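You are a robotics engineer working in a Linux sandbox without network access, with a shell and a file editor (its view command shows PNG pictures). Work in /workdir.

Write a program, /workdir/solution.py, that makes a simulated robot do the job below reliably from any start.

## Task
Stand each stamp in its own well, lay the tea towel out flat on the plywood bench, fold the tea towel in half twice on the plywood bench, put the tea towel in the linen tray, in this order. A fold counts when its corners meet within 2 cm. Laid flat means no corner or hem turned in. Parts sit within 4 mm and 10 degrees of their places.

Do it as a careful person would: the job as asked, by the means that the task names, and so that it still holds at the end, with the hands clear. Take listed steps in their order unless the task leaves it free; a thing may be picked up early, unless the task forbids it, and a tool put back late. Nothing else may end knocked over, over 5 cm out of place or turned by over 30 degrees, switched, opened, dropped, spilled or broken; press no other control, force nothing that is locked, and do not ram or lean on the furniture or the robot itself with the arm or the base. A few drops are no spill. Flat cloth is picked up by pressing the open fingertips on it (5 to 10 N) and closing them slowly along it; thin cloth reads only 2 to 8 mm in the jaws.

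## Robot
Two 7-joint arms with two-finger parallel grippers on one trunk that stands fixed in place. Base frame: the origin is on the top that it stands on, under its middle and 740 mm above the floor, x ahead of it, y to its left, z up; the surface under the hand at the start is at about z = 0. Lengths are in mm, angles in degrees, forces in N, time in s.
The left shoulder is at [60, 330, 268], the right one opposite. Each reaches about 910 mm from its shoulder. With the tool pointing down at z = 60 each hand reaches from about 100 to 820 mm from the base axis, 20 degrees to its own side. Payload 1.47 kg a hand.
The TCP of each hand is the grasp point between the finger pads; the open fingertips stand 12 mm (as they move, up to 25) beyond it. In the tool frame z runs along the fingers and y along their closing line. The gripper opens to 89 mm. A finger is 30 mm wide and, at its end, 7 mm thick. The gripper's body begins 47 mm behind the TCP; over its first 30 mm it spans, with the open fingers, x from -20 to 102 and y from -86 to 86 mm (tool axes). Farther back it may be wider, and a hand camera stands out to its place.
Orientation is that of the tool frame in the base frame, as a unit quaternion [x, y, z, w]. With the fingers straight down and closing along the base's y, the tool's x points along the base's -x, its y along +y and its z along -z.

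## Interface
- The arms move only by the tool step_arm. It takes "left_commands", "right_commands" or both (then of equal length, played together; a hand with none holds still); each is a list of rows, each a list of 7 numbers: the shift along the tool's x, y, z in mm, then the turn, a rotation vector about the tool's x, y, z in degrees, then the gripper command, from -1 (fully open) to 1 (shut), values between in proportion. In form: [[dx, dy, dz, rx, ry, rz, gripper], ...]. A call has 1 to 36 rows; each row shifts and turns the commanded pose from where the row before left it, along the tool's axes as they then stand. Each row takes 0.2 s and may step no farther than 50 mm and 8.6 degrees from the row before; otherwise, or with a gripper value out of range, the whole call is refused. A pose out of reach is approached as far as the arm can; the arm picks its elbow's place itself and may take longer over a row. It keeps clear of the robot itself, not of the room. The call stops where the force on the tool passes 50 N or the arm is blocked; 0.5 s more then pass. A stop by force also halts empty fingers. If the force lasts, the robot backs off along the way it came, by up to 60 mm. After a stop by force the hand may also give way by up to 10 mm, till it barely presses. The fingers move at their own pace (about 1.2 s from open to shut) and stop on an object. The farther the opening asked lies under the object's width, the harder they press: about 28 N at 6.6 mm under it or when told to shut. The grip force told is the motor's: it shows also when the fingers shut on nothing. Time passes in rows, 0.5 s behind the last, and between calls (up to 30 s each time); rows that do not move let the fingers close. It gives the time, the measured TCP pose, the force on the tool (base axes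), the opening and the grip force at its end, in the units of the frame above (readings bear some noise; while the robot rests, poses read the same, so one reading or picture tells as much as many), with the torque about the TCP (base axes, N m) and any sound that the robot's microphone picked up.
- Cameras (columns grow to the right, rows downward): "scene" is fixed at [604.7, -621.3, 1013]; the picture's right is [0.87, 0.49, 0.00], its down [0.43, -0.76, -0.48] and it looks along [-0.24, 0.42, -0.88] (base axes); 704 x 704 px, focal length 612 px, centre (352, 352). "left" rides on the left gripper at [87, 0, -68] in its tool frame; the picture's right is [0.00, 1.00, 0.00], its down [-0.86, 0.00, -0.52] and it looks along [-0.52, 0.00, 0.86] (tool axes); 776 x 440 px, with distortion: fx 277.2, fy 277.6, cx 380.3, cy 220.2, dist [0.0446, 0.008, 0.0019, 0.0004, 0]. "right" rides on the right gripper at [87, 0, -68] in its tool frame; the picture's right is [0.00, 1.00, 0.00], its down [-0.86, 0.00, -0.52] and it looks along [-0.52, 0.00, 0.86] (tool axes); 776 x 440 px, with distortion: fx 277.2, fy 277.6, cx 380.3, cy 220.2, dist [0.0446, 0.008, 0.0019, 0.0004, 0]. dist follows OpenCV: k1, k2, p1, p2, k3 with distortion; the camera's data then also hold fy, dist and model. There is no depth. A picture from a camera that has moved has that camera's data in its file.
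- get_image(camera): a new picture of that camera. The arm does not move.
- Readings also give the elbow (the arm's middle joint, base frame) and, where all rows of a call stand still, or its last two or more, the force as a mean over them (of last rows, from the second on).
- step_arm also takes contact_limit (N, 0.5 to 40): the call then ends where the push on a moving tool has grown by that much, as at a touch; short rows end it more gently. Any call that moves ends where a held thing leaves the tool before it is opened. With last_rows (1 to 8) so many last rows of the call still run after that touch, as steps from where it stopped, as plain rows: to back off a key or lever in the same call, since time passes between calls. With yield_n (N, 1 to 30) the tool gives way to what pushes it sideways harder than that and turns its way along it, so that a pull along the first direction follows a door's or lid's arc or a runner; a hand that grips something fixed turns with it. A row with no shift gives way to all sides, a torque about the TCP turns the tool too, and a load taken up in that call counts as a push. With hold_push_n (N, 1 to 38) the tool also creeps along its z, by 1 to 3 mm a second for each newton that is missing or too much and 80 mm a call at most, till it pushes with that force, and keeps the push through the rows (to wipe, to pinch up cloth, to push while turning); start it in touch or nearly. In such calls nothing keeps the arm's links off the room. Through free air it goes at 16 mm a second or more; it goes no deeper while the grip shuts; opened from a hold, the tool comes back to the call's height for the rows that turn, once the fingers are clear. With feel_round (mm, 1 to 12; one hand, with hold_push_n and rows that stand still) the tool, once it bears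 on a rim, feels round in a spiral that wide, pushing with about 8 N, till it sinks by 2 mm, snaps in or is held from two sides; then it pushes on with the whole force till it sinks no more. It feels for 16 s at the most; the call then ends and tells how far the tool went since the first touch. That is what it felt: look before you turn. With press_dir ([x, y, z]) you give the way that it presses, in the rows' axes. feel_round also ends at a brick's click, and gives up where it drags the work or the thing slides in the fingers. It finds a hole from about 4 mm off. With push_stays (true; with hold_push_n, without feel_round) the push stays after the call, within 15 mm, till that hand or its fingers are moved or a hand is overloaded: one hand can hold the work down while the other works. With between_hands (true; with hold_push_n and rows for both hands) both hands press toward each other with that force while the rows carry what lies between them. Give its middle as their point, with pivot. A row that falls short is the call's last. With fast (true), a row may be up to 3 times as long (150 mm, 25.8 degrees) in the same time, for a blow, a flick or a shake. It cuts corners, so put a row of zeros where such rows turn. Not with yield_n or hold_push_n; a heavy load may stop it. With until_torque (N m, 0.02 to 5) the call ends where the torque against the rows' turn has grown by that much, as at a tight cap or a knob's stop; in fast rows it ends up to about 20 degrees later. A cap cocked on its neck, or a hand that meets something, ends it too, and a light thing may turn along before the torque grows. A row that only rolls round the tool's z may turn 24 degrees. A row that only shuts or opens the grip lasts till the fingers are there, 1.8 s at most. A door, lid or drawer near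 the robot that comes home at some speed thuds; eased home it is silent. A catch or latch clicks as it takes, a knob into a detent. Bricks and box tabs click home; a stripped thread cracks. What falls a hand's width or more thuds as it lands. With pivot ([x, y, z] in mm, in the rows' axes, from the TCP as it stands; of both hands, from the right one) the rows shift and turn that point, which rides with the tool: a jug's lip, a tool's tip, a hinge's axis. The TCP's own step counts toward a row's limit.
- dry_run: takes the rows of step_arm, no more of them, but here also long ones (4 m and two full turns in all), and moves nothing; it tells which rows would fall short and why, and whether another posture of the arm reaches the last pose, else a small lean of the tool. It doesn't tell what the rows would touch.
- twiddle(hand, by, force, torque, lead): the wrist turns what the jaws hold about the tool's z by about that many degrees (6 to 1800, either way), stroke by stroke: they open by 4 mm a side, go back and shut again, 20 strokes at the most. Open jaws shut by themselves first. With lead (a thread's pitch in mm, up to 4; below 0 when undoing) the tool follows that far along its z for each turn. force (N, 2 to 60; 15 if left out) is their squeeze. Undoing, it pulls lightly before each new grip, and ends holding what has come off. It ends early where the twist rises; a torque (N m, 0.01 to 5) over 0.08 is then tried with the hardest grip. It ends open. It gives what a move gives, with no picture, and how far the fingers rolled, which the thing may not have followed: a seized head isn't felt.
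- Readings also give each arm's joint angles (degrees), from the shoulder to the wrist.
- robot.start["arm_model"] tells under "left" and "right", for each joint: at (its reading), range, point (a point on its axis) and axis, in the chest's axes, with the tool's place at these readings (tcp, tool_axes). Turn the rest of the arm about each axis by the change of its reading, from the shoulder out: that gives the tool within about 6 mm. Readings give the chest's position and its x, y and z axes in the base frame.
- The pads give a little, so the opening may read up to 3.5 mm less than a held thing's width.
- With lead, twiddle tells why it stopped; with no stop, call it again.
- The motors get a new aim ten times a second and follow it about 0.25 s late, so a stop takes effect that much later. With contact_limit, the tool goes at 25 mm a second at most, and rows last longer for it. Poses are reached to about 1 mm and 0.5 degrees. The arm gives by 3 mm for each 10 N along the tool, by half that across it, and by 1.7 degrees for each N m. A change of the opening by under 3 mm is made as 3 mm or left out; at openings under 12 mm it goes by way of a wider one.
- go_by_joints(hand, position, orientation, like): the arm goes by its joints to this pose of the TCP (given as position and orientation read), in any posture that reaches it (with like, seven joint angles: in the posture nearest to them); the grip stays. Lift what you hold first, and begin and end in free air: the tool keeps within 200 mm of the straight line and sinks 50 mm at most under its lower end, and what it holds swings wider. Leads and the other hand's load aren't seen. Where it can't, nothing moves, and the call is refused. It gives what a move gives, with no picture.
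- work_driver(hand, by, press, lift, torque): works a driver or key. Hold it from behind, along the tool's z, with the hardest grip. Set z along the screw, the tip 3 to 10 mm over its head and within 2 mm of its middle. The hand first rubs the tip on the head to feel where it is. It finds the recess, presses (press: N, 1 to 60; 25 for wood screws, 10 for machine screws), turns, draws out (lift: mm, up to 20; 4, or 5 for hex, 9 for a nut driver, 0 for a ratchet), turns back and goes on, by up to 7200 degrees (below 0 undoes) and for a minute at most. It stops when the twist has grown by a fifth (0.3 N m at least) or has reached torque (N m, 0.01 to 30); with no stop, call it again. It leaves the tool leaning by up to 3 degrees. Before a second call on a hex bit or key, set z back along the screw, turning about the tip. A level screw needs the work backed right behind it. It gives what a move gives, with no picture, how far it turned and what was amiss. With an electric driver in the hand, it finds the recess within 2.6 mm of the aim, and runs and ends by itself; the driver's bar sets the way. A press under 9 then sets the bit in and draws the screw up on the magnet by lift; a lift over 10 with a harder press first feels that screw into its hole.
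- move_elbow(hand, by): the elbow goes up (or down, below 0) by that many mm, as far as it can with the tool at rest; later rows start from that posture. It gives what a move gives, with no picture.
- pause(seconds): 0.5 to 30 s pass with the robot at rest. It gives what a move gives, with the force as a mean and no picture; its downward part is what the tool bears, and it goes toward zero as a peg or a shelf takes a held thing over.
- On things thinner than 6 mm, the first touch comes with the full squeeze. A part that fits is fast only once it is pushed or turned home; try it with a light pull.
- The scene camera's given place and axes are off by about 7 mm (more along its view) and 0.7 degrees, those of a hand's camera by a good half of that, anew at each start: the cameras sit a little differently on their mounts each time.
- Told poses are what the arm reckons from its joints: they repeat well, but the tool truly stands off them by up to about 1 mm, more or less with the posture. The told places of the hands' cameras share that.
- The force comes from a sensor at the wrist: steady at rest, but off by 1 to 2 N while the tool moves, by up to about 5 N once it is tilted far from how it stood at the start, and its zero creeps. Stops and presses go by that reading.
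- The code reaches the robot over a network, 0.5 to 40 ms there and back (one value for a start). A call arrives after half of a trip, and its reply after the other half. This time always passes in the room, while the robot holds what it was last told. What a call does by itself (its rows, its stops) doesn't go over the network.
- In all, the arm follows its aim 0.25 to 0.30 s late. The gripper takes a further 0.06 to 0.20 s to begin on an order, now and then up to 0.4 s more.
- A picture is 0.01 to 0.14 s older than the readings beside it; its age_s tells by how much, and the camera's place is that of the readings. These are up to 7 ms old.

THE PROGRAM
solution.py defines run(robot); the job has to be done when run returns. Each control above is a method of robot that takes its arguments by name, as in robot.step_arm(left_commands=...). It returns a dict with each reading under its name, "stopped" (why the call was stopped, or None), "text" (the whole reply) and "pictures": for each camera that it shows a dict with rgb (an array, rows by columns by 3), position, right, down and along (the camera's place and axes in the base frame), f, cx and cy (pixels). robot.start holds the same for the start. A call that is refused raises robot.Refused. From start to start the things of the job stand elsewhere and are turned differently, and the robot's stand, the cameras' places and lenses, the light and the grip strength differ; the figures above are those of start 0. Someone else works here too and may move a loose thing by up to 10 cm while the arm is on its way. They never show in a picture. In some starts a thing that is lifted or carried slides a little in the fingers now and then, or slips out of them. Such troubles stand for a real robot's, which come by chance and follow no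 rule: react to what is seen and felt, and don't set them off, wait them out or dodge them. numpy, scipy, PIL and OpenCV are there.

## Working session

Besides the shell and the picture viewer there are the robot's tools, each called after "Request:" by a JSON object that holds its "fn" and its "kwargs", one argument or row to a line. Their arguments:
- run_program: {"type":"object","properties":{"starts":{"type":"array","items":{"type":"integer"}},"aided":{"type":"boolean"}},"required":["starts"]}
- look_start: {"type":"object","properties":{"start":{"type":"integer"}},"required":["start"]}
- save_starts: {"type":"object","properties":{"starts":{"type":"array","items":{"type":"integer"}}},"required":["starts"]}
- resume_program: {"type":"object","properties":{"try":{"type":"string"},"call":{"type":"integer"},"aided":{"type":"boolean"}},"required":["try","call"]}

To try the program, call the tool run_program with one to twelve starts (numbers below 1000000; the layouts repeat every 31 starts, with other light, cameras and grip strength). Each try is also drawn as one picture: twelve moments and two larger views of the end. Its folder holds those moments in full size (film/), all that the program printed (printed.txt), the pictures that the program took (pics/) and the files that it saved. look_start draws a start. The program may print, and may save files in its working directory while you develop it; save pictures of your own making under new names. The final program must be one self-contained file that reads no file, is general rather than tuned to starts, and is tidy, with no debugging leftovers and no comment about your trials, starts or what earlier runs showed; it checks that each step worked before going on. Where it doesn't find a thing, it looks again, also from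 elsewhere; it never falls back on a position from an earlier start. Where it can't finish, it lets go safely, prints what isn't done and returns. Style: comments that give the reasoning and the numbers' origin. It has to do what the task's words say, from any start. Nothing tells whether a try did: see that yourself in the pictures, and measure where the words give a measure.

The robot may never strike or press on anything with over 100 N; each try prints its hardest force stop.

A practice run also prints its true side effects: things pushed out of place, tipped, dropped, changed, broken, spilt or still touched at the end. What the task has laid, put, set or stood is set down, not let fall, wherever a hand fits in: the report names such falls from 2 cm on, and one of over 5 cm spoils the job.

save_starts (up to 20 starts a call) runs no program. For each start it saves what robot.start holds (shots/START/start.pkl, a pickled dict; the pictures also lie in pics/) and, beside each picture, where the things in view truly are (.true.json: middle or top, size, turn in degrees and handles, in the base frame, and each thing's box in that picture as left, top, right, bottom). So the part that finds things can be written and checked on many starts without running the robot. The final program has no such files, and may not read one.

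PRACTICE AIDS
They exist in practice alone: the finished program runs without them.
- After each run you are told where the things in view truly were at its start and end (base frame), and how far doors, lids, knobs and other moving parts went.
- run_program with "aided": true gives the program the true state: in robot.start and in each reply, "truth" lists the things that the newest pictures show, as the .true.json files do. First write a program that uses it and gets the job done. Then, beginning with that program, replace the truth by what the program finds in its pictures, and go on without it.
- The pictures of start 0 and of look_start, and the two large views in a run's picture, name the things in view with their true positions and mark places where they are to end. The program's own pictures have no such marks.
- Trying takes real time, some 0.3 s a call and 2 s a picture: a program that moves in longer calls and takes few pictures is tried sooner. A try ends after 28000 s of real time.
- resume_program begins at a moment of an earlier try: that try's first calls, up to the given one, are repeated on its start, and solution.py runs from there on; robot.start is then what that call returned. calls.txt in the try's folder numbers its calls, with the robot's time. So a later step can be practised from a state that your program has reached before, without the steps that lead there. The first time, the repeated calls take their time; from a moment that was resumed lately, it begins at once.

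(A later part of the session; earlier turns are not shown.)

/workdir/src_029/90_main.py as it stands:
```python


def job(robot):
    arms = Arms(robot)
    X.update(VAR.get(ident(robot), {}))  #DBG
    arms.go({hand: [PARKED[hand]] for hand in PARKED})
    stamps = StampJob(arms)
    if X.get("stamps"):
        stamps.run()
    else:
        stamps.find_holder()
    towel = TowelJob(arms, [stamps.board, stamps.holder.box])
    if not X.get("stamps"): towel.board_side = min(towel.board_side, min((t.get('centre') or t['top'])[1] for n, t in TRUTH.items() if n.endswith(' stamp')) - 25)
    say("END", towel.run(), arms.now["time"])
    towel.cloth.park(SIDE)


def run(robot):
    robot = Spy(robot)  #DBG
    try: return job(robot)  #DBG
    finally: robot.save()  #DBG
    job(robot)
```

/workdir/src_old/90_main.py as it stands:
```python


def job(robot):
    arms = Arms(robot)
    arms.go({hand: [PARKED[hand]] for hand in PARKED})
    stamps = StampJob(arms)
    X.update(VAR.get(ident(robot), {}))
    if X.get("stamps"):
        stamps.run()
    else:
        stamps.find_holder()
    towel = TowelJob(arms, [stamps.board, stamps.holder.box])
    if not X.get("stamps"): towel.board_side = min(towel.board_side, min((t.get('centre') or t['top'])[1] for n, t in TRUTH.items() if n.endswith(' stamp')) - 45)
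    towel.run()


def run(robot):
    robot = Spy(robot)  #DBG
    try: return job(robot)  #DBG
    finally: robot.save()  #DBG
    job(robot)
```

View /workdir/v/a.jpg

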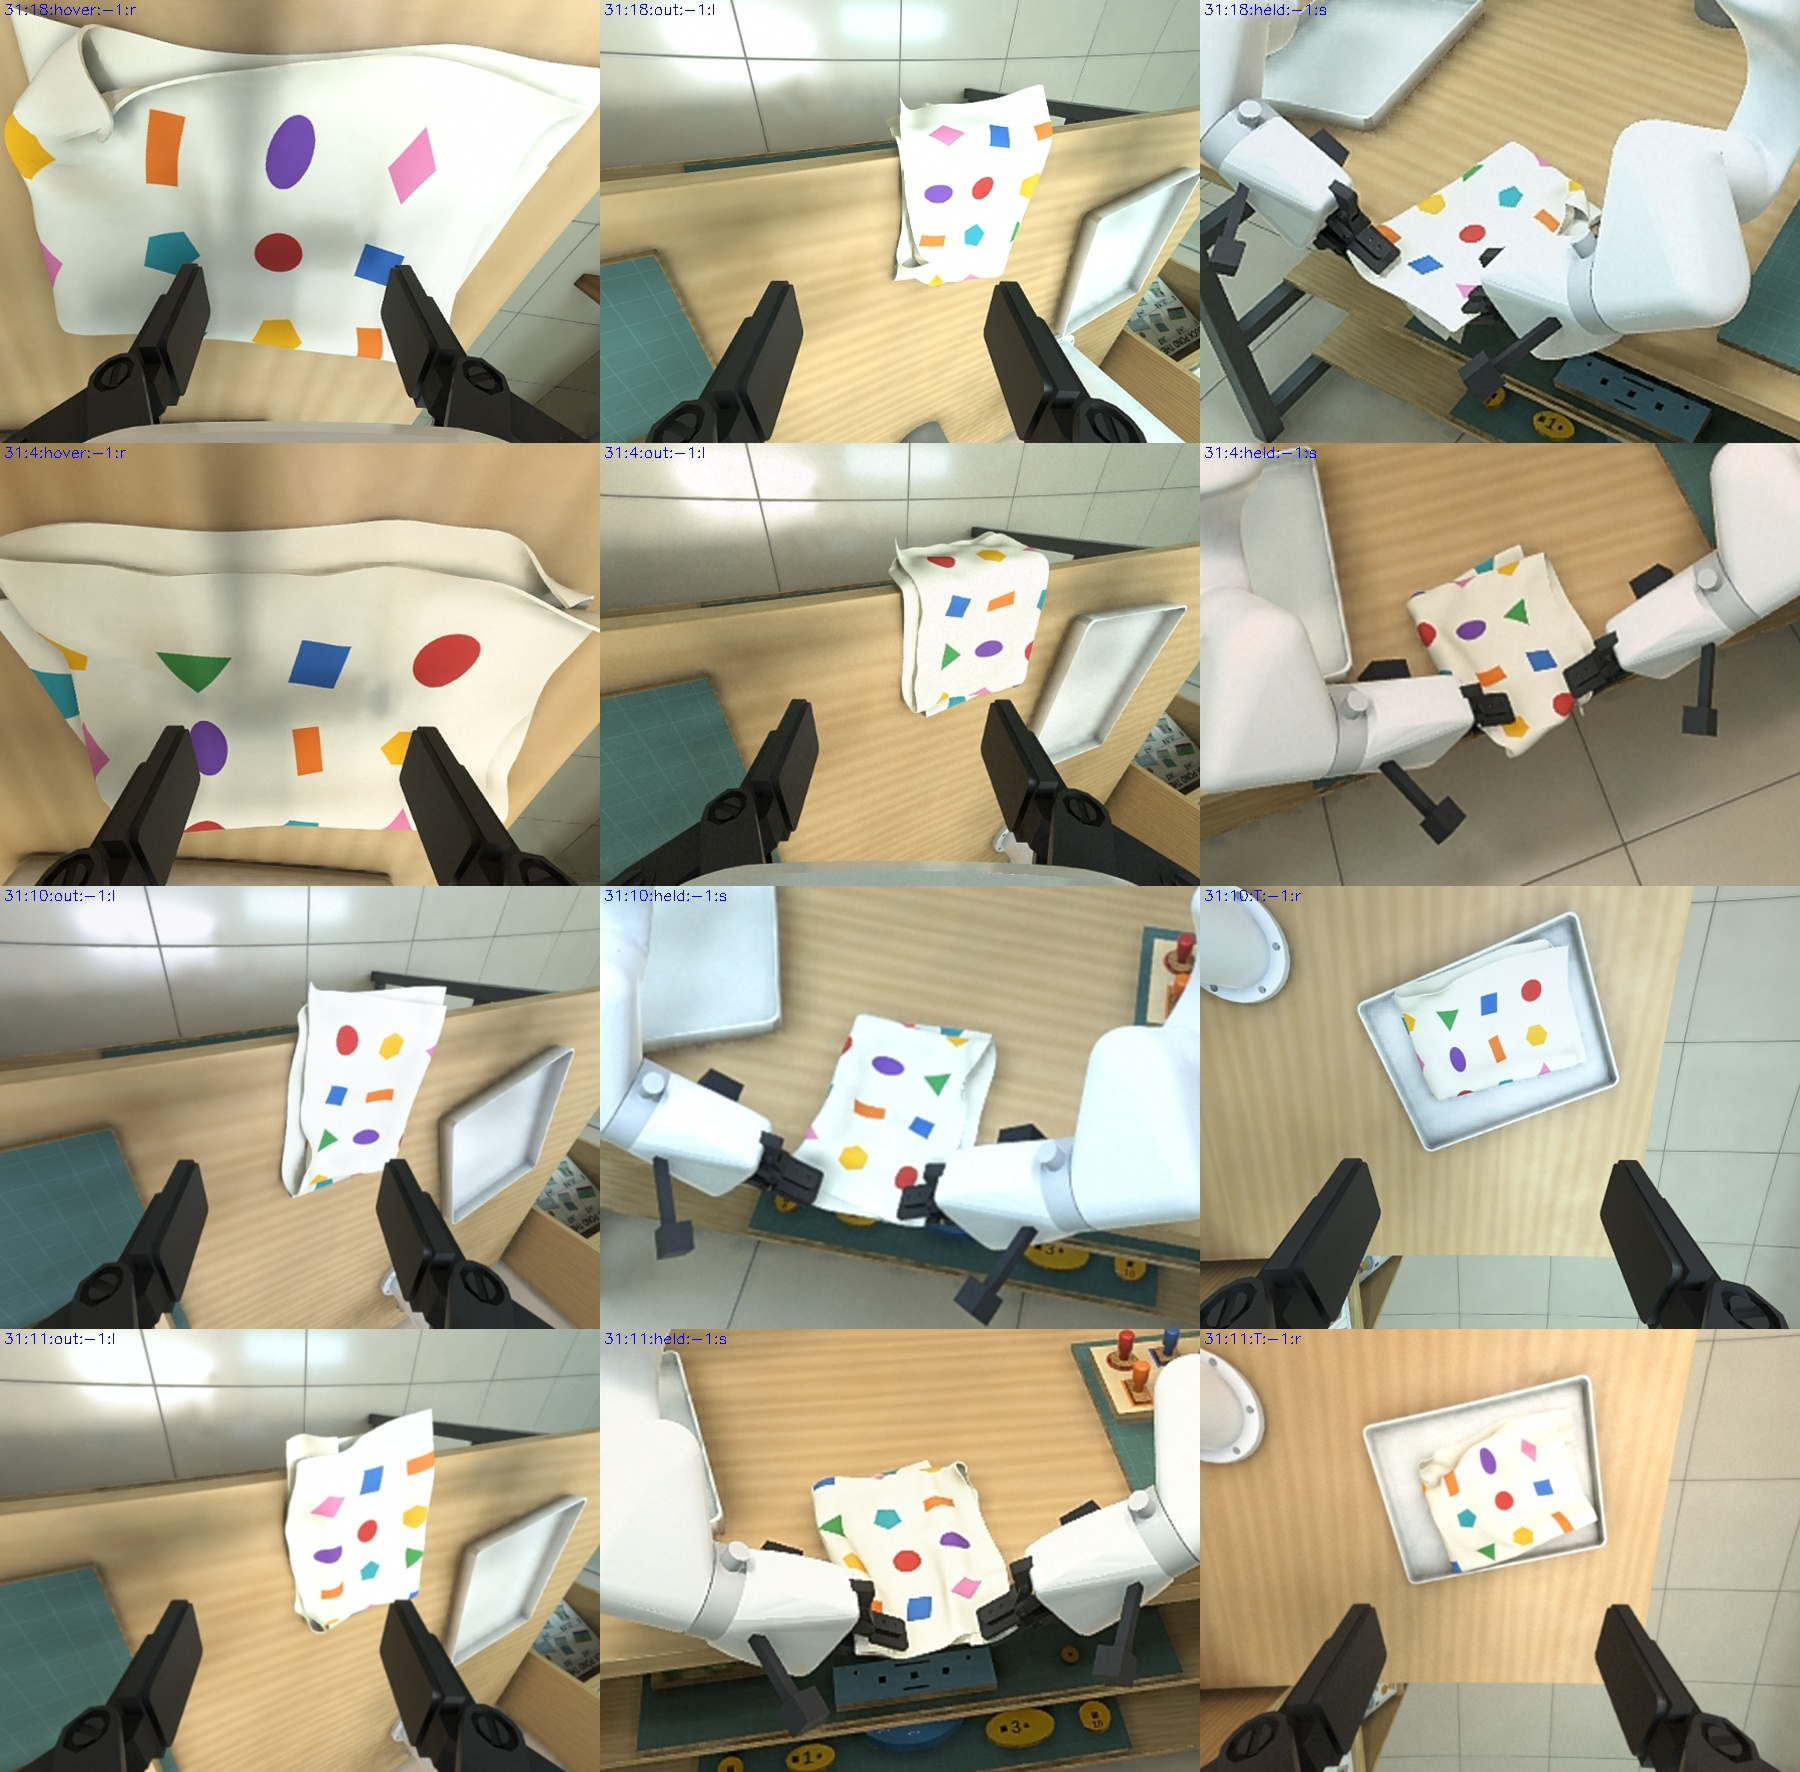

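```bash
cd /workdir; wc -l src/*; cat src/80_job.py src/90_main.py
```

```text
     3 src/00_head.py
    50 src/05_debug.py
   101 src/10_geom.py
   166 src/20_view.py
   140 src/30_holder.py
   240 src/40_stamp.py
   213 src/50_arms.py
   389 src/60_stamps.py
   329 src/70_towel.py
   249 src/75_cloth.py
   437 src/80_job.py
    31 src/90_main.py
  2348 total


# ---------------------------------------------------------------- spreading and folding the towel

BOARD_ROOM, TRAY_ROOM = 195.0, 205.0  # what the turning towel and the leaning hands need beside the lane's middle
LEANING_REACH = 845.0                 # from the shoulder to the fingertips of a hand that leans in by 40 degrees
OVERHANG = {1: 31.0, 2: 34.0, 4: 38.0}  # by layers: with several, the shortest has to reach the jaws too
BITE = {1: 20.0, 2: 27.0, 4: 30.0}
SQUARE = 7.0                          # the slant, in mm over the towel's length, that a fold takes up unnoticed
# The hands' height, lean and roll on the way down in a fold: at the top, ..., for the check, ..., at the end.
# They roll with the cloth, from hanging to lying.
FIRST_FOLD = [(204, 55, 80), (165, 55, 80), (105, 52, 88), (60, 45, 35), (24, 45, 8), (15, 45, 0)]
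SECOND_FOLD = [(145, 55, 90), (110, 52, 100), (58, 47, 112), (26, 45, 126), (20, 45, 130)]


class Undone(Trouble):
    """The towel doesn't lie folded as it should, and has to be spread anew."""


class Hopeless(Trouble):
    """All that could be tried has been tried."""


class TowelJob:
    """Both hands spread the towel, fold it twice and lay it in the tray. Each step takes the end that faces
    the bench's front edge, in a lane between the stamp board and the tray."""

    def __init__(self, cloth, boxes):
        self.arms, self.cloth, self.boxes = cloth.arms, cloth, boxes
        corners = np.vstack([middle + turned(rectangle(*size), yaw) for middle, yaw, size in boxes])
        self.board_side, self.board_end = corners[:, 1].min(), corners[:, 0].max()
        self.tray, self.tray_shift, self.front, self.lane = None, 0.0, None, -50.0
        self.pattern, self.tugs, self.pulls = None, 0, 0

    def at(self, back, span):
        """Two places astride the lane, that far back from the front edge."""
        return pair_at([(self.front or self.board_end) - back, self.lane], 90, span)

    # ---- looking

    def look_down(self, hand, point, yaw, height=480.0):
        """A picture from above a point; at 480 mm it takes in the whole towel."""
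        self.cloth.park([one for one in SIDE if one != hand or self.arms.tip(hand)[2] < 250 or self.arms.wound(hand)])
        aim = pose([0, 0, height - 90], yaw, WIDE, 16)
        aim[:2] = point - 20 * heading(yaw) - (tool_axes(aim) @ CAMERA)[:2]
        self.arms.go({hand: [aim]})
        return self.arms.look(hand)

    def look(self, ahead=390.0, layers=1):
        """The towel, sought in the lane and then to either side of it."""
        seen, y = None, self.lane
        for step in (-150, 300, -150, 0):
            view = self.look_down(LEFT, np.array([ahead, np.clip(y, -230, 130)]), -270, 480 if layers == 1 else 430)
            tw("S" if layers == 1 else "F%d" % (layers // 2), mount=self.arms.mount[LEFT], top=0)  #DBG
            try:
                seen = Sighting(view, self.boxes, layers)
            except Trouble:
                y += step
                continue
            self.front = self.front or seen.front_edge(self.board_end + 10)
            if seen.trace(self.front, self.boxes + [self.tray]).whole or abs(seen.box[0][1] - y) < 15:
                break
            y = seen.box[0][1]
        if seen is None:
            raise Undone("the tea towel wasn't found")
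        return seen

    # ---- the tray

    def find_tray(self):
        place = np.array([400.0, -400.0]) if self.tray is None else self.tray[0]
        for shift in ([0, 0], [0, -120], [60, 100]):
            box, score = spot_tray(self.look_down(RIGHT, place + shift, -90), place + shift, 160)
            t = TRUTH.get("linen tray"); note("EXP tray", box[:2], round(score, 2), t and box[0] - (t.get("top") or t["centre"])[:2]); remember(tag="tray")  #DBG
            if score > 0.55:
                self.tray = box
                return
        raise Trouble("the linen tray wasn't found")

    def shift_tray(self, by):
        """Take the tray by its right wall, and slide it that far to the left."""
        middle, yaw, size = self.tray
        wall = middle + turned([0, 3 - size[1] / 2], yaw)
        hold = nearest(yaw, easy_yaw(RIGHT, wall), 180)
        grip, end = (tip_pose(RIGHT, at_height(wall + [0, y], TRAY_FLOOR + 7), hold, 32, level=True) for y in (0, by))
        self.cloth.hover({RIGHT: grip})
        if self.arms.move({RIGHT: [grip]}, 5.0, contact_limit=4):
            raise Trouble("the fingers missed the tray's wall")
        self.arms.grip({RIGHT: 0.0})
        note("EXP wall", self.arms.width(RIGHT), by)  #DBG
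        if self.arms.width(RIGHT) > 1:
            start = self.arms.tip(RIGHT)[1]
            self.arms.move({RIGHT: [changed(end, opening=0.0)]}, 5.0, contact_limit=12)
            self.tray_shift += self.arms.tip(RIGHT)[1] - start
        self.arms.grip({RIGHT: 32.0})
        self.arms.move({RIGHT: [changed(self.arms.pose(RIGHT), up=32)]}, 10.0)
        self.find_tray()

    def clear_lane(self):
        """Choose the lane. Where it is too narrow, the tray stands aside till it is needed."""
        self.find_tray()
        for _ in range(3):
            middle, yaw, size = self.tray
            least = (middle + turned(rectangle(*size), yaw))[:, 1].max() + TRAY_ROOM
            self.lane = min(max(least, -50), self.board_side - BOARD_ROOM)
            if least < self.lane + 8:
                return
            self.shift_tray(self.lane - least - 3)
        raise Trouble("there is no room to spread the tea towel")

    def place_tray(self, shift, slack):
        """Bring the tray to that far left of its own place."""
        for _ in range(3):
            if abs(shift - self.tray_shift) > slack:
                self.shift_tray(shift - self.tray_shift)

    # ---- taking an end

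    def take_end(self, seen, corners, layers):
        """Slide an end out over the front edge, and take it by its corners. Returns the motion of the towel."""
        width, outward = np.linalg.norm(corners[0] - corners[1]), turned(unit(corners[0] - corners[1]), -90)
        motion = sheet_through(corners, self.at(-OVERHANG[layers], width), 1)
        if layers == 1:  # a single layer can only be pulled, by both corners
            points = dict(zip(SIDE, pair_at(corners.mean(0) - 50 * outward, bearing(outward) + 90, width - 90)))
            yaw, opening = -180 - motion.yaw, 50.0
        else:
            points = {RIGHT: corners.mean(0) - 0.33 * seen.box[2][0] * outward}
            yaw, opening = -90 - motion.yaw, 80.0
        middle = np.mean(list(points.values()), 0)
        marks = seen.shapes[(seen.shapes[:, 3] > 0.6) & ((corners[0] - seen.shapes[:, :2]) @ outward < 310)]
        self.cloth.slide(points, yaw, opening, layers, [[*motion.point(middle) - middle, motion.yaw, 0]], marks)
        self.cloth.reach_out(motion.point(corners))
        marks = marks[motion.point(marks[:, :2])[:, 0] < self.front - 20]
        fit = Fit(motion, marks, whole_shapes(self.arms.look(LEFT), layers))
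        tw("out", mount=self.arms.mount[LEFT], marks=marks, motion=(motion.middle, motion.yaw))  #DBG
        if fit.count < 3:
            raise Trouble("the tea towel didn't slide to the edge")
        ends = fit.points(corners)
        note("EXP out", fit.count, len(marks), I(ends - motion.point(corners)), "true", I(near_true(self, ends) - ends))  #DBG
        if np.abs(ends - motion.point(corners))[:, 0].max() > 12:
            raise Trouble("the tea towel didn't slide to the edge")
        self.cloth.take_corners(self.front, ends[:, 1], BITE[layers])
        return fit.sheet

    def hang(self):
        """Lift the held hem till the towel hangs free in front of the bench. Returns the stations that draw it
        back on over the edge, which strips out a lower hem that would curl under, and the hands' span."""
        span, top = self.cloth.span() - 4, TOWEL[0] + 6
        self.cloth.carry([(self.cloth.tips(), 20, 55)] + [(self.at(back, span), *rest) for back, *rest in (
            (0, 90, 55, 40, -5), (30, 220, 60, 80, -10), (20, 340, 60, 80, -20), (0, top, 60, 80, -30),
            (-28, top, 60, 80, -35))], 30.0)
        snap(self.arms, "hang", "scene"); c = own4(); d = lambda i, j: np.linalg.norm(c[i] - c[j]); say("EXP hang slant %.1f" % ((d(0, 2) - d(1, 3)) * 0.87))  #DBG
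        return [(self.at(back, span), *rest) for back, *rest in (
            (-28, top, 60, 80, -35), (-28, top - 89, 60, 80, -30), (70, top - 124, 60, 80, -10), (180, 255, 55, 80, 5))], span

    # ---- spreading

    def turn_by_corners(self):
        """Lay the towel on its other face. It is let go on the slope, still taut, so the hem falls outward."""
        stations, span = self.hang()
        back = min(X["over"], self.front - 185)
        self.cloth.carry(stations + [(self.at(back - 100, span), 165, 50, 100, 22), (self.at(back, span), 80, 48, 130, 32)], 20.0)
        snap(self.arms, "low", "scene")  #DBG
        self.arms.step({hand: [changed(self.arms.pose(hand), opening=30)] * 4 for hand in SIDE})
        self.cloth.by_corners = False
        self.arms.go({hand: [changed(self.arms.pose(hand), back=45), changed(self.arms.pose(hand), back=45, up=70) + [25, 0, 0, 0, 0, 0, 0],
                             changed(corner_pose(hand, place, 200, 30, 40), opening=50)]
                      for hand, place in zip(SIDE, self.at(200, span + 60))}, 20.0)

    def turn_by_ridges(self, length):
        """Lift two ridges till `length` mm of towel hang free, and draw it back on over the front edge."""
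        tips, bar, span = self.cloth.tips(), self.cloth.bar, self.cloth.span()
        start, turn, top = tips.mean(0), nearest(90 - bar, 0), length + 10
        way = self.at(40, 0)[0] - start
        self.cloth.lead([(pair_at(start + way * gone, bar + turn * turning, span), z) for gone, turning, z in (
            (0, 0, 40), (0.1, 0.3, top * 0.35), (0.3, 0.65, top * 0.7), (0.6, 0.9, top * 0.92), (1, 1, top))], 30.0)
        self.cloth.lead([(self.at(40, 268), top)], 5.0, contact_limit=3)  # draws out the pleats between the hands
        span, end = self.cloth.span() - 6, min(length + 22, self.front - 170)
        self.cloth.lead([(self.at(back, span), z) for back, z in (
            (-30, top), (-30, top - 5), (-30, top - 75), (80, top - 130), (end - 130, 70), (end - 40, 16), (end, 6))])
        self.cloth.drop_ridges()

    def open_column(self, seen):
        """The two ends of a column near a short hem that lies open to view, and its number; or None.
        The second column is the better one: it leaves cloth on both sides of the fingers."""
        shown, options = seen.shares.reshape(7, 5) > 0.5, []
        for column, beside in ((0, 1), (6, 5), (1, 2), (5, 4)):
            ends = seen.places[[5 * column, 5 * column + 4]]
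            if (shown[[column, beside]][:, [0, 4]].all() and np.linalg.norm(ends[0] - ends[1]) > 175
                    and ends[:, 1].max() < self.board_side - 15 and ends[:, 0].max() < self.front - 20):
                score = shown[[column, beside]].sum() + ends[:, 0].mean() / 100 + 4 * (column in (1, 5))
                options.append((score, ends + np.outer([8, -8], unit(ends[0] - ends[1])), column))
        return max(options, key=lambda option: option[0])[1:] if options else None

    def tug(self, seen, fit):
        """Draw a corner toward where it belongs, seen from the smoothest part; that opens the pleats."""
        middle, options = seen.places[seen.known].mean(0), []
        for corner in rectangle(*TOWEL):
            cell = np.where(seen.shares > 0.4, np.linalg.norm(SPOTS - corner, axis=1), np.inf).argmin()
            place = seen.places[cell]
            pull = fit.sheet.point(SPOTS[cell]) - place if fit else 120 * unit(place - middle)
            hidden = (seen.shares[CELLS[:, 1] == CELLS[cell, 1]] < 0.5).sum()
            options.append((min(np.linalg.norm(pull), 140) + 20 * hidden - np.linalg.norm(SPOTS[cell] - corner), place, pull))
        _, place, pull = sorted(options, key=lambda option: -option[0])[self.tugs // 2 % 4]
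        if middle[0] > self.front - 130:  # a towel that doesn't open follows the tugs, and must not go over the edge
            place = min(seen.places[seen.known], key=lambda point: point[0])
            pull = np.array([-140, self.lane - middle[1]])
        self.tugs += 1
        end = np.clip(place + unit(pull) * np.clip(np.linalg.norm(pull), 70, 140),
                      [150, self.lane - 170], [self.front - 40, self.board_side - 25])
        hand = LEFT if place[1] > -150 else RIGHT
        yaw = nearest(bearing(pull) + 90, easy_yaw(hand, place), 180)
        self.cloth.take_ridges({hand: place}, {hand: yaw})
        self.arms.go({hand: [tip_pose(hand, at_height(place + (end - place) * gone, z), yaw, 0)
                             for gone, z in ((0, 30), (0.3, 80), (0.8, 70), (1, 14))]}, 20.0)
        self.cloth.drop_ridges()

    def draw_back(self, seen, fit):
        """Pull a smooth towel that sticks out over the front edge back onto the bench, by its near part."""
        places = fit.places[(fit.places[:, 0] > 225) & (fit.places[:, 0] < max(fit.places[:, 0].min() + 85, 300))]
        if len(places) < 2 or np.ptp(places[:, 1]) < 200:
            return False
        by = np.clip(fit.points(rectangle(*TOWEL))[:, 0].max() - self.front + 22, 18, 80)
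        note("EXP draw back", round(by))  #DBG
        self.cloth.slide({LEFT: places[places[:, 1].argmax()], RIGHT: places[places[:, 1].argmin()]},
                         -180, 50.0, 1, [[-by, 0, 0, 0]], seen.shapes)
        return True

    def square_up(self, seen, far, near):
        """Woven cloth keeps a slant that it was once pulled into, and then no fold brings its corners together.
        Drawing out the shorter diagonal takes the slant away. Returns whether that was needed."""
        diagonals = np.array([(far[0], near[1]), (near[0], far[1])])
        lengths = np.linalg.norm(diagonals[:, 0] - diagonals[:, 1], axis=1)
        slant = np.ptp(lengths) * np.linalg.norm(TOWEL) / (2 * TOWEL[1])
        c = own4(); d = lambda i, j: np.linalg.norm(c[i] - c[j]); say("EXP slant %.1f true %.1f" % (slant, (d(0, 2) - d(1, 3)) * 0.87), I([d(0, 1), d(2, 3), d(0, 3), d(1, 2)]), self.arms.now["time"])  #DBG
        if slant < SQUARE or self.pulls > 2:
            return False
        ends = diagonals[lengths.argmin()]
        way = unit(ends[0] - ends[1])
        # The pads stand 48 mm inside the corners, or as far as the hand needs to keep clear of the robot.
        points = {hand: end - SIDE[hand] * way * max(48, (165 - end[0]) / abs(way[0])) for hand, end in zip(SIDE, ends)}
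        # The wrists give by 7 mm; then each mm takes 2 mm of slant away, of which a few come back.
        self.cloth.slide(points, None, 30.0, 1, [[0, 0, 0, 9 + 0.55 * min(slant, 28)]], seen.shapes)
        self.pulls += 1
        return True

    def spread(self):
        """Work on the towel till it lies flat and square. Returns the sighting that shows it so, and its far corners."""
        self.clear_lane()
        for _ in range(16):
            seen = self.look()
            fit = search(PRINT, seen.shapes)
            t = TRUTH.get("tea towel"); say("flat?", round(seen.flatness(), 1), fit and fit.count, seen.overhangs, t and t["lies_open"], I(arcs(self)[:, 0]), self.arms.now["time"])  #DBG
            if seen.overhangs and fit and fit.count > 14 and self.draw_back(seen, fit):
                continue
            column = max((0, 6), key=lambda c: np.mean([*seen.places[seen.known & (abs(CELLS[:, 0] - c) < 2), 0], 0]))
            far = seen.hem(column)
            if far is not None and np.subtract(*far)[1] > 200 and np.linalg.norm(np.subtract(*far)) > TOWEL[1] - 25:
                if seen.flatness() > FLAT:
                    self.take_end(seen, far, 1)
                    self.turn_by_corners()
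                elif not self.square_up(seen, far, seen.hem(6 - column)):
                    self.pattern = Pattern(seen, far, seen.hem(6 - column))
                    order(self, far, seen.hem(6 - column))  #DBG
                    return seen, far
            elif self.open_column(seen):
                ends, column = self.open_column(seen)
                self.cloth.take_ridges(*share_out(ends, self.at(380, 0)[0]), seen.shapes)
                self.turn_by_ridges(TOWEL[0] / 2 + abs(SPOTS[5 * column, 0]) + 4)
            elif self.tugs < 10:
                self.tug(seen, fit)
            else:
                break
        raise Hopeless("the tea towel couldn't be laid flat")

    # ---- folding

    def lay_over(self, guess, lying, held, stations, layers):
        """Lay the held end on the lying one: ahead in the first fold, back in the second. Each end is given as
        its two corners and the marks next to it; `guess` is about where the lying one is.

        The hands come down a roof's slope, so that the part in the air hangs straight and pulls at nothing.
        Where the corners land is settled early, when the fold forms; the hands can change little at the end.
        So the print is checked half-way down, and if the fold isn't right, they go up and form it anew."""
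        span, (lead, aim, follow, last) = self.cloth.span(), X["F%d" % layers]
        for again in (3, 2, 1, 0):
            fit = Fit(guess, lying[1], whole_shapes(self.arms.look(LEFT), layers))
            tw("apex", mount=self.arms.mount[LEFT])  #DBG
            if fit.count < 3:
                raise Undone("the tea towel shifted while it was folded")
            guess, corners = fit.sheet, fit.points(lying[0])
            across = unit(corners[0] - corners[1])
            onward, ends = turned(across, -90 if layers == 1 else 90), pair_at(corners.mean(0), bearing(across), span)
            note("EXP apex", fit.count, I(corners - [self.front, 0]), "true", I(near_true(self, corners, 1) - corners))  #DBG
            way = [(ends - onward * (z - lead + more), z, *angles) for (z, *angles), more in zip(stations, (28, 0, 0))]
            self.cloth.carry(way, 14.0)
            shapes = whole_shapes(self.arms.look(LEFT), layers + 2)
            tw("check", mount=self.arms.mount[LEFT])  #DBG
            own, places = pairs_of(sheet_through(held[0], corners, 1), held[1], shapes, 40)
            over = np.mean((places - sheet_through(held[0], corners, 1).point(own)) @ onward) if len(own) > 1 else aim
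            o2 = overshoot(sheet_through(held[0], corners, 1), held, shapes, onward); say("EXP lay", round(lead), "over", round(over), o2 is not None and I(o2), overshoot.more, self.arms.now["time"])  #DBG
            if abs(over - aim) < 5 or not again:
                break
            self.cloth.carry(way[::-1], 14.0)
            lead = np.clip(lead + aim - over, -10, 55)
        # The lifted hem springs on as it lies down.
        self.cloth.carry(way[2:] + [(ends - onward * (max(z - lead, last) - follow * over), z, *angles)
                                    for z, *angles in stations[3:]], 12.0)
        snap(self.arms, "laid", "scene"); note("EXP laid", gaps())  #DBG
        self.cloth.drop_corners(20 + 2 * layers)
        snap(self.arms, "folded", "scene"); report(self, "F%d" % layers, onward, across)  #DBG

    def fold_once(self):
        """The towel is hung up by its far hem and drawn back on till half of it lies; then that hem goes ahead."""
        seen, far = self.spread()
        self.take_end(seen, far, 1)
        stations, span = self.hang()
        self.cloth.carry(stations + [(self.at(340, span), 170, 50, 80, 25)], 20.0)
        self.cloth.carry([(self.at(340, span), 170, 50, 80, 25), (self.at(275, span), 196, 55, 80, 8),
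                          (self.at(236, span), *FIRST_FOLD[0])], 15.0)
        pattern = self.pattern
        self.lay_over(sheet_through(pattern.near, self.at(20, TOWEL[1]), -1), (pattern.near, pattern.part((-3, -2), (-2, 2))),
                      (pattern.far, pattern.part((1, 1), (-2, 2))), FIRST_FOLD, 1)

    def upper_marks(self, layers):
        """The marks that lie on top after one fold, or after two."""
        return self.pattern.part((1, 3), (-2, 2)) if layers == 2 else self.pattern.part((-3, -1), (-2, -1))

    def set_square(self, layers):
        """Turn the folded towel, clear of the front edge, till the end to be taken faces that edge.
        Returns a sighting of it there, and the fit of its upper layer."""
        middle, yaw, back = (TOWEL * [0.25, 0], 90, 205) if layers == 2 else (TOWEL / -4, 180, 150)
        place, marks = self.at(back, 0)[0], self.upper_marks(layers)
        for _ in range(4):
            seen = self.look(place[0], layers)
            fit = search(marks, seen.shapes, (1,))
            if fit is None or fit.count < 0.6 * len(marks):
                raise Undone("the tea towel doesn't lie folded")
            point, turn = fit.sheet.point(middle), nearest(yaw - fit.sheet.yaw, 0)
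            if abs(turn) < 15 and not seen.overhangs and np.abs(point - place).max() < 30:
                return seen, fit
            # The two fingertips stand along the longer side, or the cloth wrinkles round them.
            self.cloth.slide({RIGHT: point}, nearest(-90 - turn, easy_yaw(RIGHT, place) - turn / 2, 180), 80.0, layers,
                             [[*place - point, 0, 0]] + [[0, 0, turn / 2, 0]] * 2, seen.shapes)
        raise Trouble("the tea towel couldn't be turned")

    def fold_again(self):
        """After a quarter turn the first fold lies to the right, and the far end goes back onto the near one."""
        seen, fit = self.set_square(2)
        pattern, far, near = self.pattern, seen.box_end(1), seen.box_end(-1)
        uppers = fit.points(pattern.far[::-1])
        say("EXP F1seen", I(seen.box[2]), "upper-outline", I(uppers - [far[0], near[0]]), "lengths", I(np.linalg.norm(uppers - [far[1], near[1]], axis=1)), I(np.linalg.norm(pattern.far - pattern.near, axis=1)[::-1] / 2))  #DBG
        # Both ends are counted from the first fold; then the corners, which may differ, meet on average.
        far[0] = far[1] + unit(far[0] - far[1]) * TOWEL[0] / 2
        shift = [(fit.sheet.own(near[1]) - pattern.sides[0])[0], 0]
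        lying = np.array([pattern.far[0], pattern.sides[0]]) + shift
        # The towel is narrower now, and the left elbow will swing out toward the wall.
        self.lane = np.clip(self.board_side - 235, self.lane - 40, self.lane)
        motion = self.take_end(seen, far, 2)
        span = self.cloth.span() - 3
        self.cloth.carry([(self.cloth.tips(), 20, 55), (self.at(-10, span), 60, 55, 30), (self.at(25, span), 105, 55, 65),
                          (self.at(88, span), *SECOND_FOLD[0])], 15.0)
        guess = Sheet(motion.point(fit.sheet.middle) + [15, 0], fit.sheet.yaw + motion.yaw, 1)
        self.lay_over(guess, (lying, pattern.part((1, 3), (1, 2))),
                      (np.array([pattern.near[1], pattern.sides[1]]), pattern.part((-3, -1), (-1, -1))), X.get("second", SECOND_FOLD), 2)

    # ---- into the tray

    def put_in_tray(self):
        """The packet hangs from its open end, so its layers can't slip apart. Its lower end is set
        into the near end of the tray, and the rest is laid along it."""
        seen, _ = self.set_square(4)
        say("EXP F2seen", I(seen.box[2]), gaps())  #DBG
        length = TOWEL[0] / 2 - 9
        top, end = length + TRAY_RIM + 18, length - 115
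        self.find_tray()
        x, y = self.tray[0] + turned([end, 56], self.tray[1]) - SHOULDER[LEFT]  # where the left hand has to go
        self.place_tray(max(0, self.tray_shift - y - np.sqrt(LEANING_REACH ** 2 - x ** 2)), 8)
        self.take_end(seen, seen.box_end(1), 4)
        tips, span = self.cloth.tips(), self.cloth.span() - 2

        def over(ahead, z, lean, roll, tilt=None):
            middle, yaw, _ = self.tray
            tilt = 25 * ramp(middle[0] + ahead, 330, 200) if tilt is None else tilt  # room for the elbows
            return pair_at(middle + turned([ahead, 8], yaw), yaw + 90, span), z, lean, roll, tilt, yaw

        above = over(-118, top, 50, 60)
        self.cloth.carry([(tips, 20, 55), (tips - [25, 0], 70, 55, 24), (tips - [85, 0], 150, 55, 48),
                          (tips - [130, 0], top, 55, 60), above], 22.0)
        box, score = spot_tray(self.arms.look(LEFT), self.tray[0], 130)  # it may have been moved meanwhile
        tw("overtray", mount=self.arms.mount[LEFT], tray=self.tray); note("EXP overtray", box[0] - self.tray[0], round(score, 2))  #DBG
        if score > 0.45 and np.linalg.norm(box[0] - self.tray[0]) > 12:
            self.tray = box
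            self.cloth.carry([above, over(-118, top, 50, 60)], 15.0)
        stretch = -20 * ramp(np.linalg.norm(over(end, 0, 0, 0)[0][0] - SHOULDER[LEFT]), 740, LEANING_REACH)
        self.cloth.carry([over(-112, length + 12, 50, 60), over(-85, length - 12, 50, 60), over(end - 130, length * 0.66, 50, 60),
                          over(end - 60, 70, 45, 30, stretch * 0.7), over(end - 12, 32, 40, 0, stretch)], 14.0)
        self.cloth.carry([over(end, 15, 40, 0, stretch)], 5.0, contact_limit=4)
        snap(self.arms, "laid", "scene"); note("EXP laid", gaps())  #DBG
        self.cloth.drop_corners(26)

    def check_tray(self):
        """The packet's print has to lie smooth, and so that the packet is within the tray's walls."""
        view = self.look_down(RIGHT, self.tray[0], -90, 400)
        tw("T", top=0, tray=self.tray); report(self, "T", heading(self.tray[1]), heading(self.tray[1] + 90))  #DBG
        self.tray = spot_tray(view, self.tray[0], 130)[0]
        fit = search(self.upper_marks(4), whole_shapes(view, 4 + TRAY_FLOOR / LAYER), (1,))
        say("EXP in tray", fit and fit.count, fit and box_distance(fit.sheet.point(rectangle(*TOWEL / 2) - TOWEL / 4), self.tray))  #DBG
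        if fit is None or box_distance(fit.sheet.point(rectangle(*TOWEL / 2) - TOWEL / 4), self.tray).max() > 0:
            raise Hopeless("the tea towel doesn't lie well in the tray")

    def run(self):
        """Returns what isn't done, or None. The tray goes back to its place either way."""
        steps, done, fault = [self.fold_once, self.fold_again, self.put_in_tray, self.check_tray], 0, None
        for _ in range(7):
            try:
                while done < len(steps):
                    steps[done]()
                    done += 1
                fault = None
                break
            except Trouble as trouble:
                say("TROUBLE", done, str(trouble)[:120], self.arms.now["time"]); snap(self.arms, "trouble", "scene")  #DBG
                fault = str(trouble)
                done *= not isinstance(trouble, Undone)
                self.cloth.give_up_hold(self.at(290, 0)[0])
                if isinstance(trouble, Hopeless):
                    break
        for _ in range(3):
            try:
                if abs(self.tray_shift) > 25:
                    self.find_tray()
                    self.place_tray(0, 25)
                return fault
            except Trouble:
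                self.cloth.give_up_hold(None)
        return fault or "the tray isn't back in its place"


# ---------------------------------------------------------------- the whole job

def job(robot):
    arms, left_over = Arms(robot), []
    X.update(VAR.get(ident(robot), {}))  #DBG
    cloth, stamps = Cloth(arms), StampJob(arms)
    try:
        arms.go({hand: [PARKED[hand]] for hand in PARKED})
        if X.get("nostamps"): stamps.find_holder(); stamps.run = list  #DBG
        left_over += ["the %s stamp isn't in its well" % name for name in stamps.run()]
        fault = TowelJob(cloth, [stamps.board, stamps.holder.box]).run()
        left_over += [fault] if fault else []
    except Trouble as trouble:
        left_over.append("%s, and the steps after that" % trouble)
        cloth.give_up_hold(None)
    try:
        cloth.park(SIDE)
    except Trouble as trouble:
        left_over.append("the hands aren't parked: %s" % trouble)
    print("Not done: " + "; ".join(left_over) if left_over else "Done.")
    note("END", left_over, arms.now["time"])  #DBG


def run(robot):
    robot = Spy(robot)  #DBG
    try: return job(robot)  #DBG
    except TimeoutError: return say("TIMEOUT")  #DBG
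    finally: robot.save()  #DBG
    job(robot)
```

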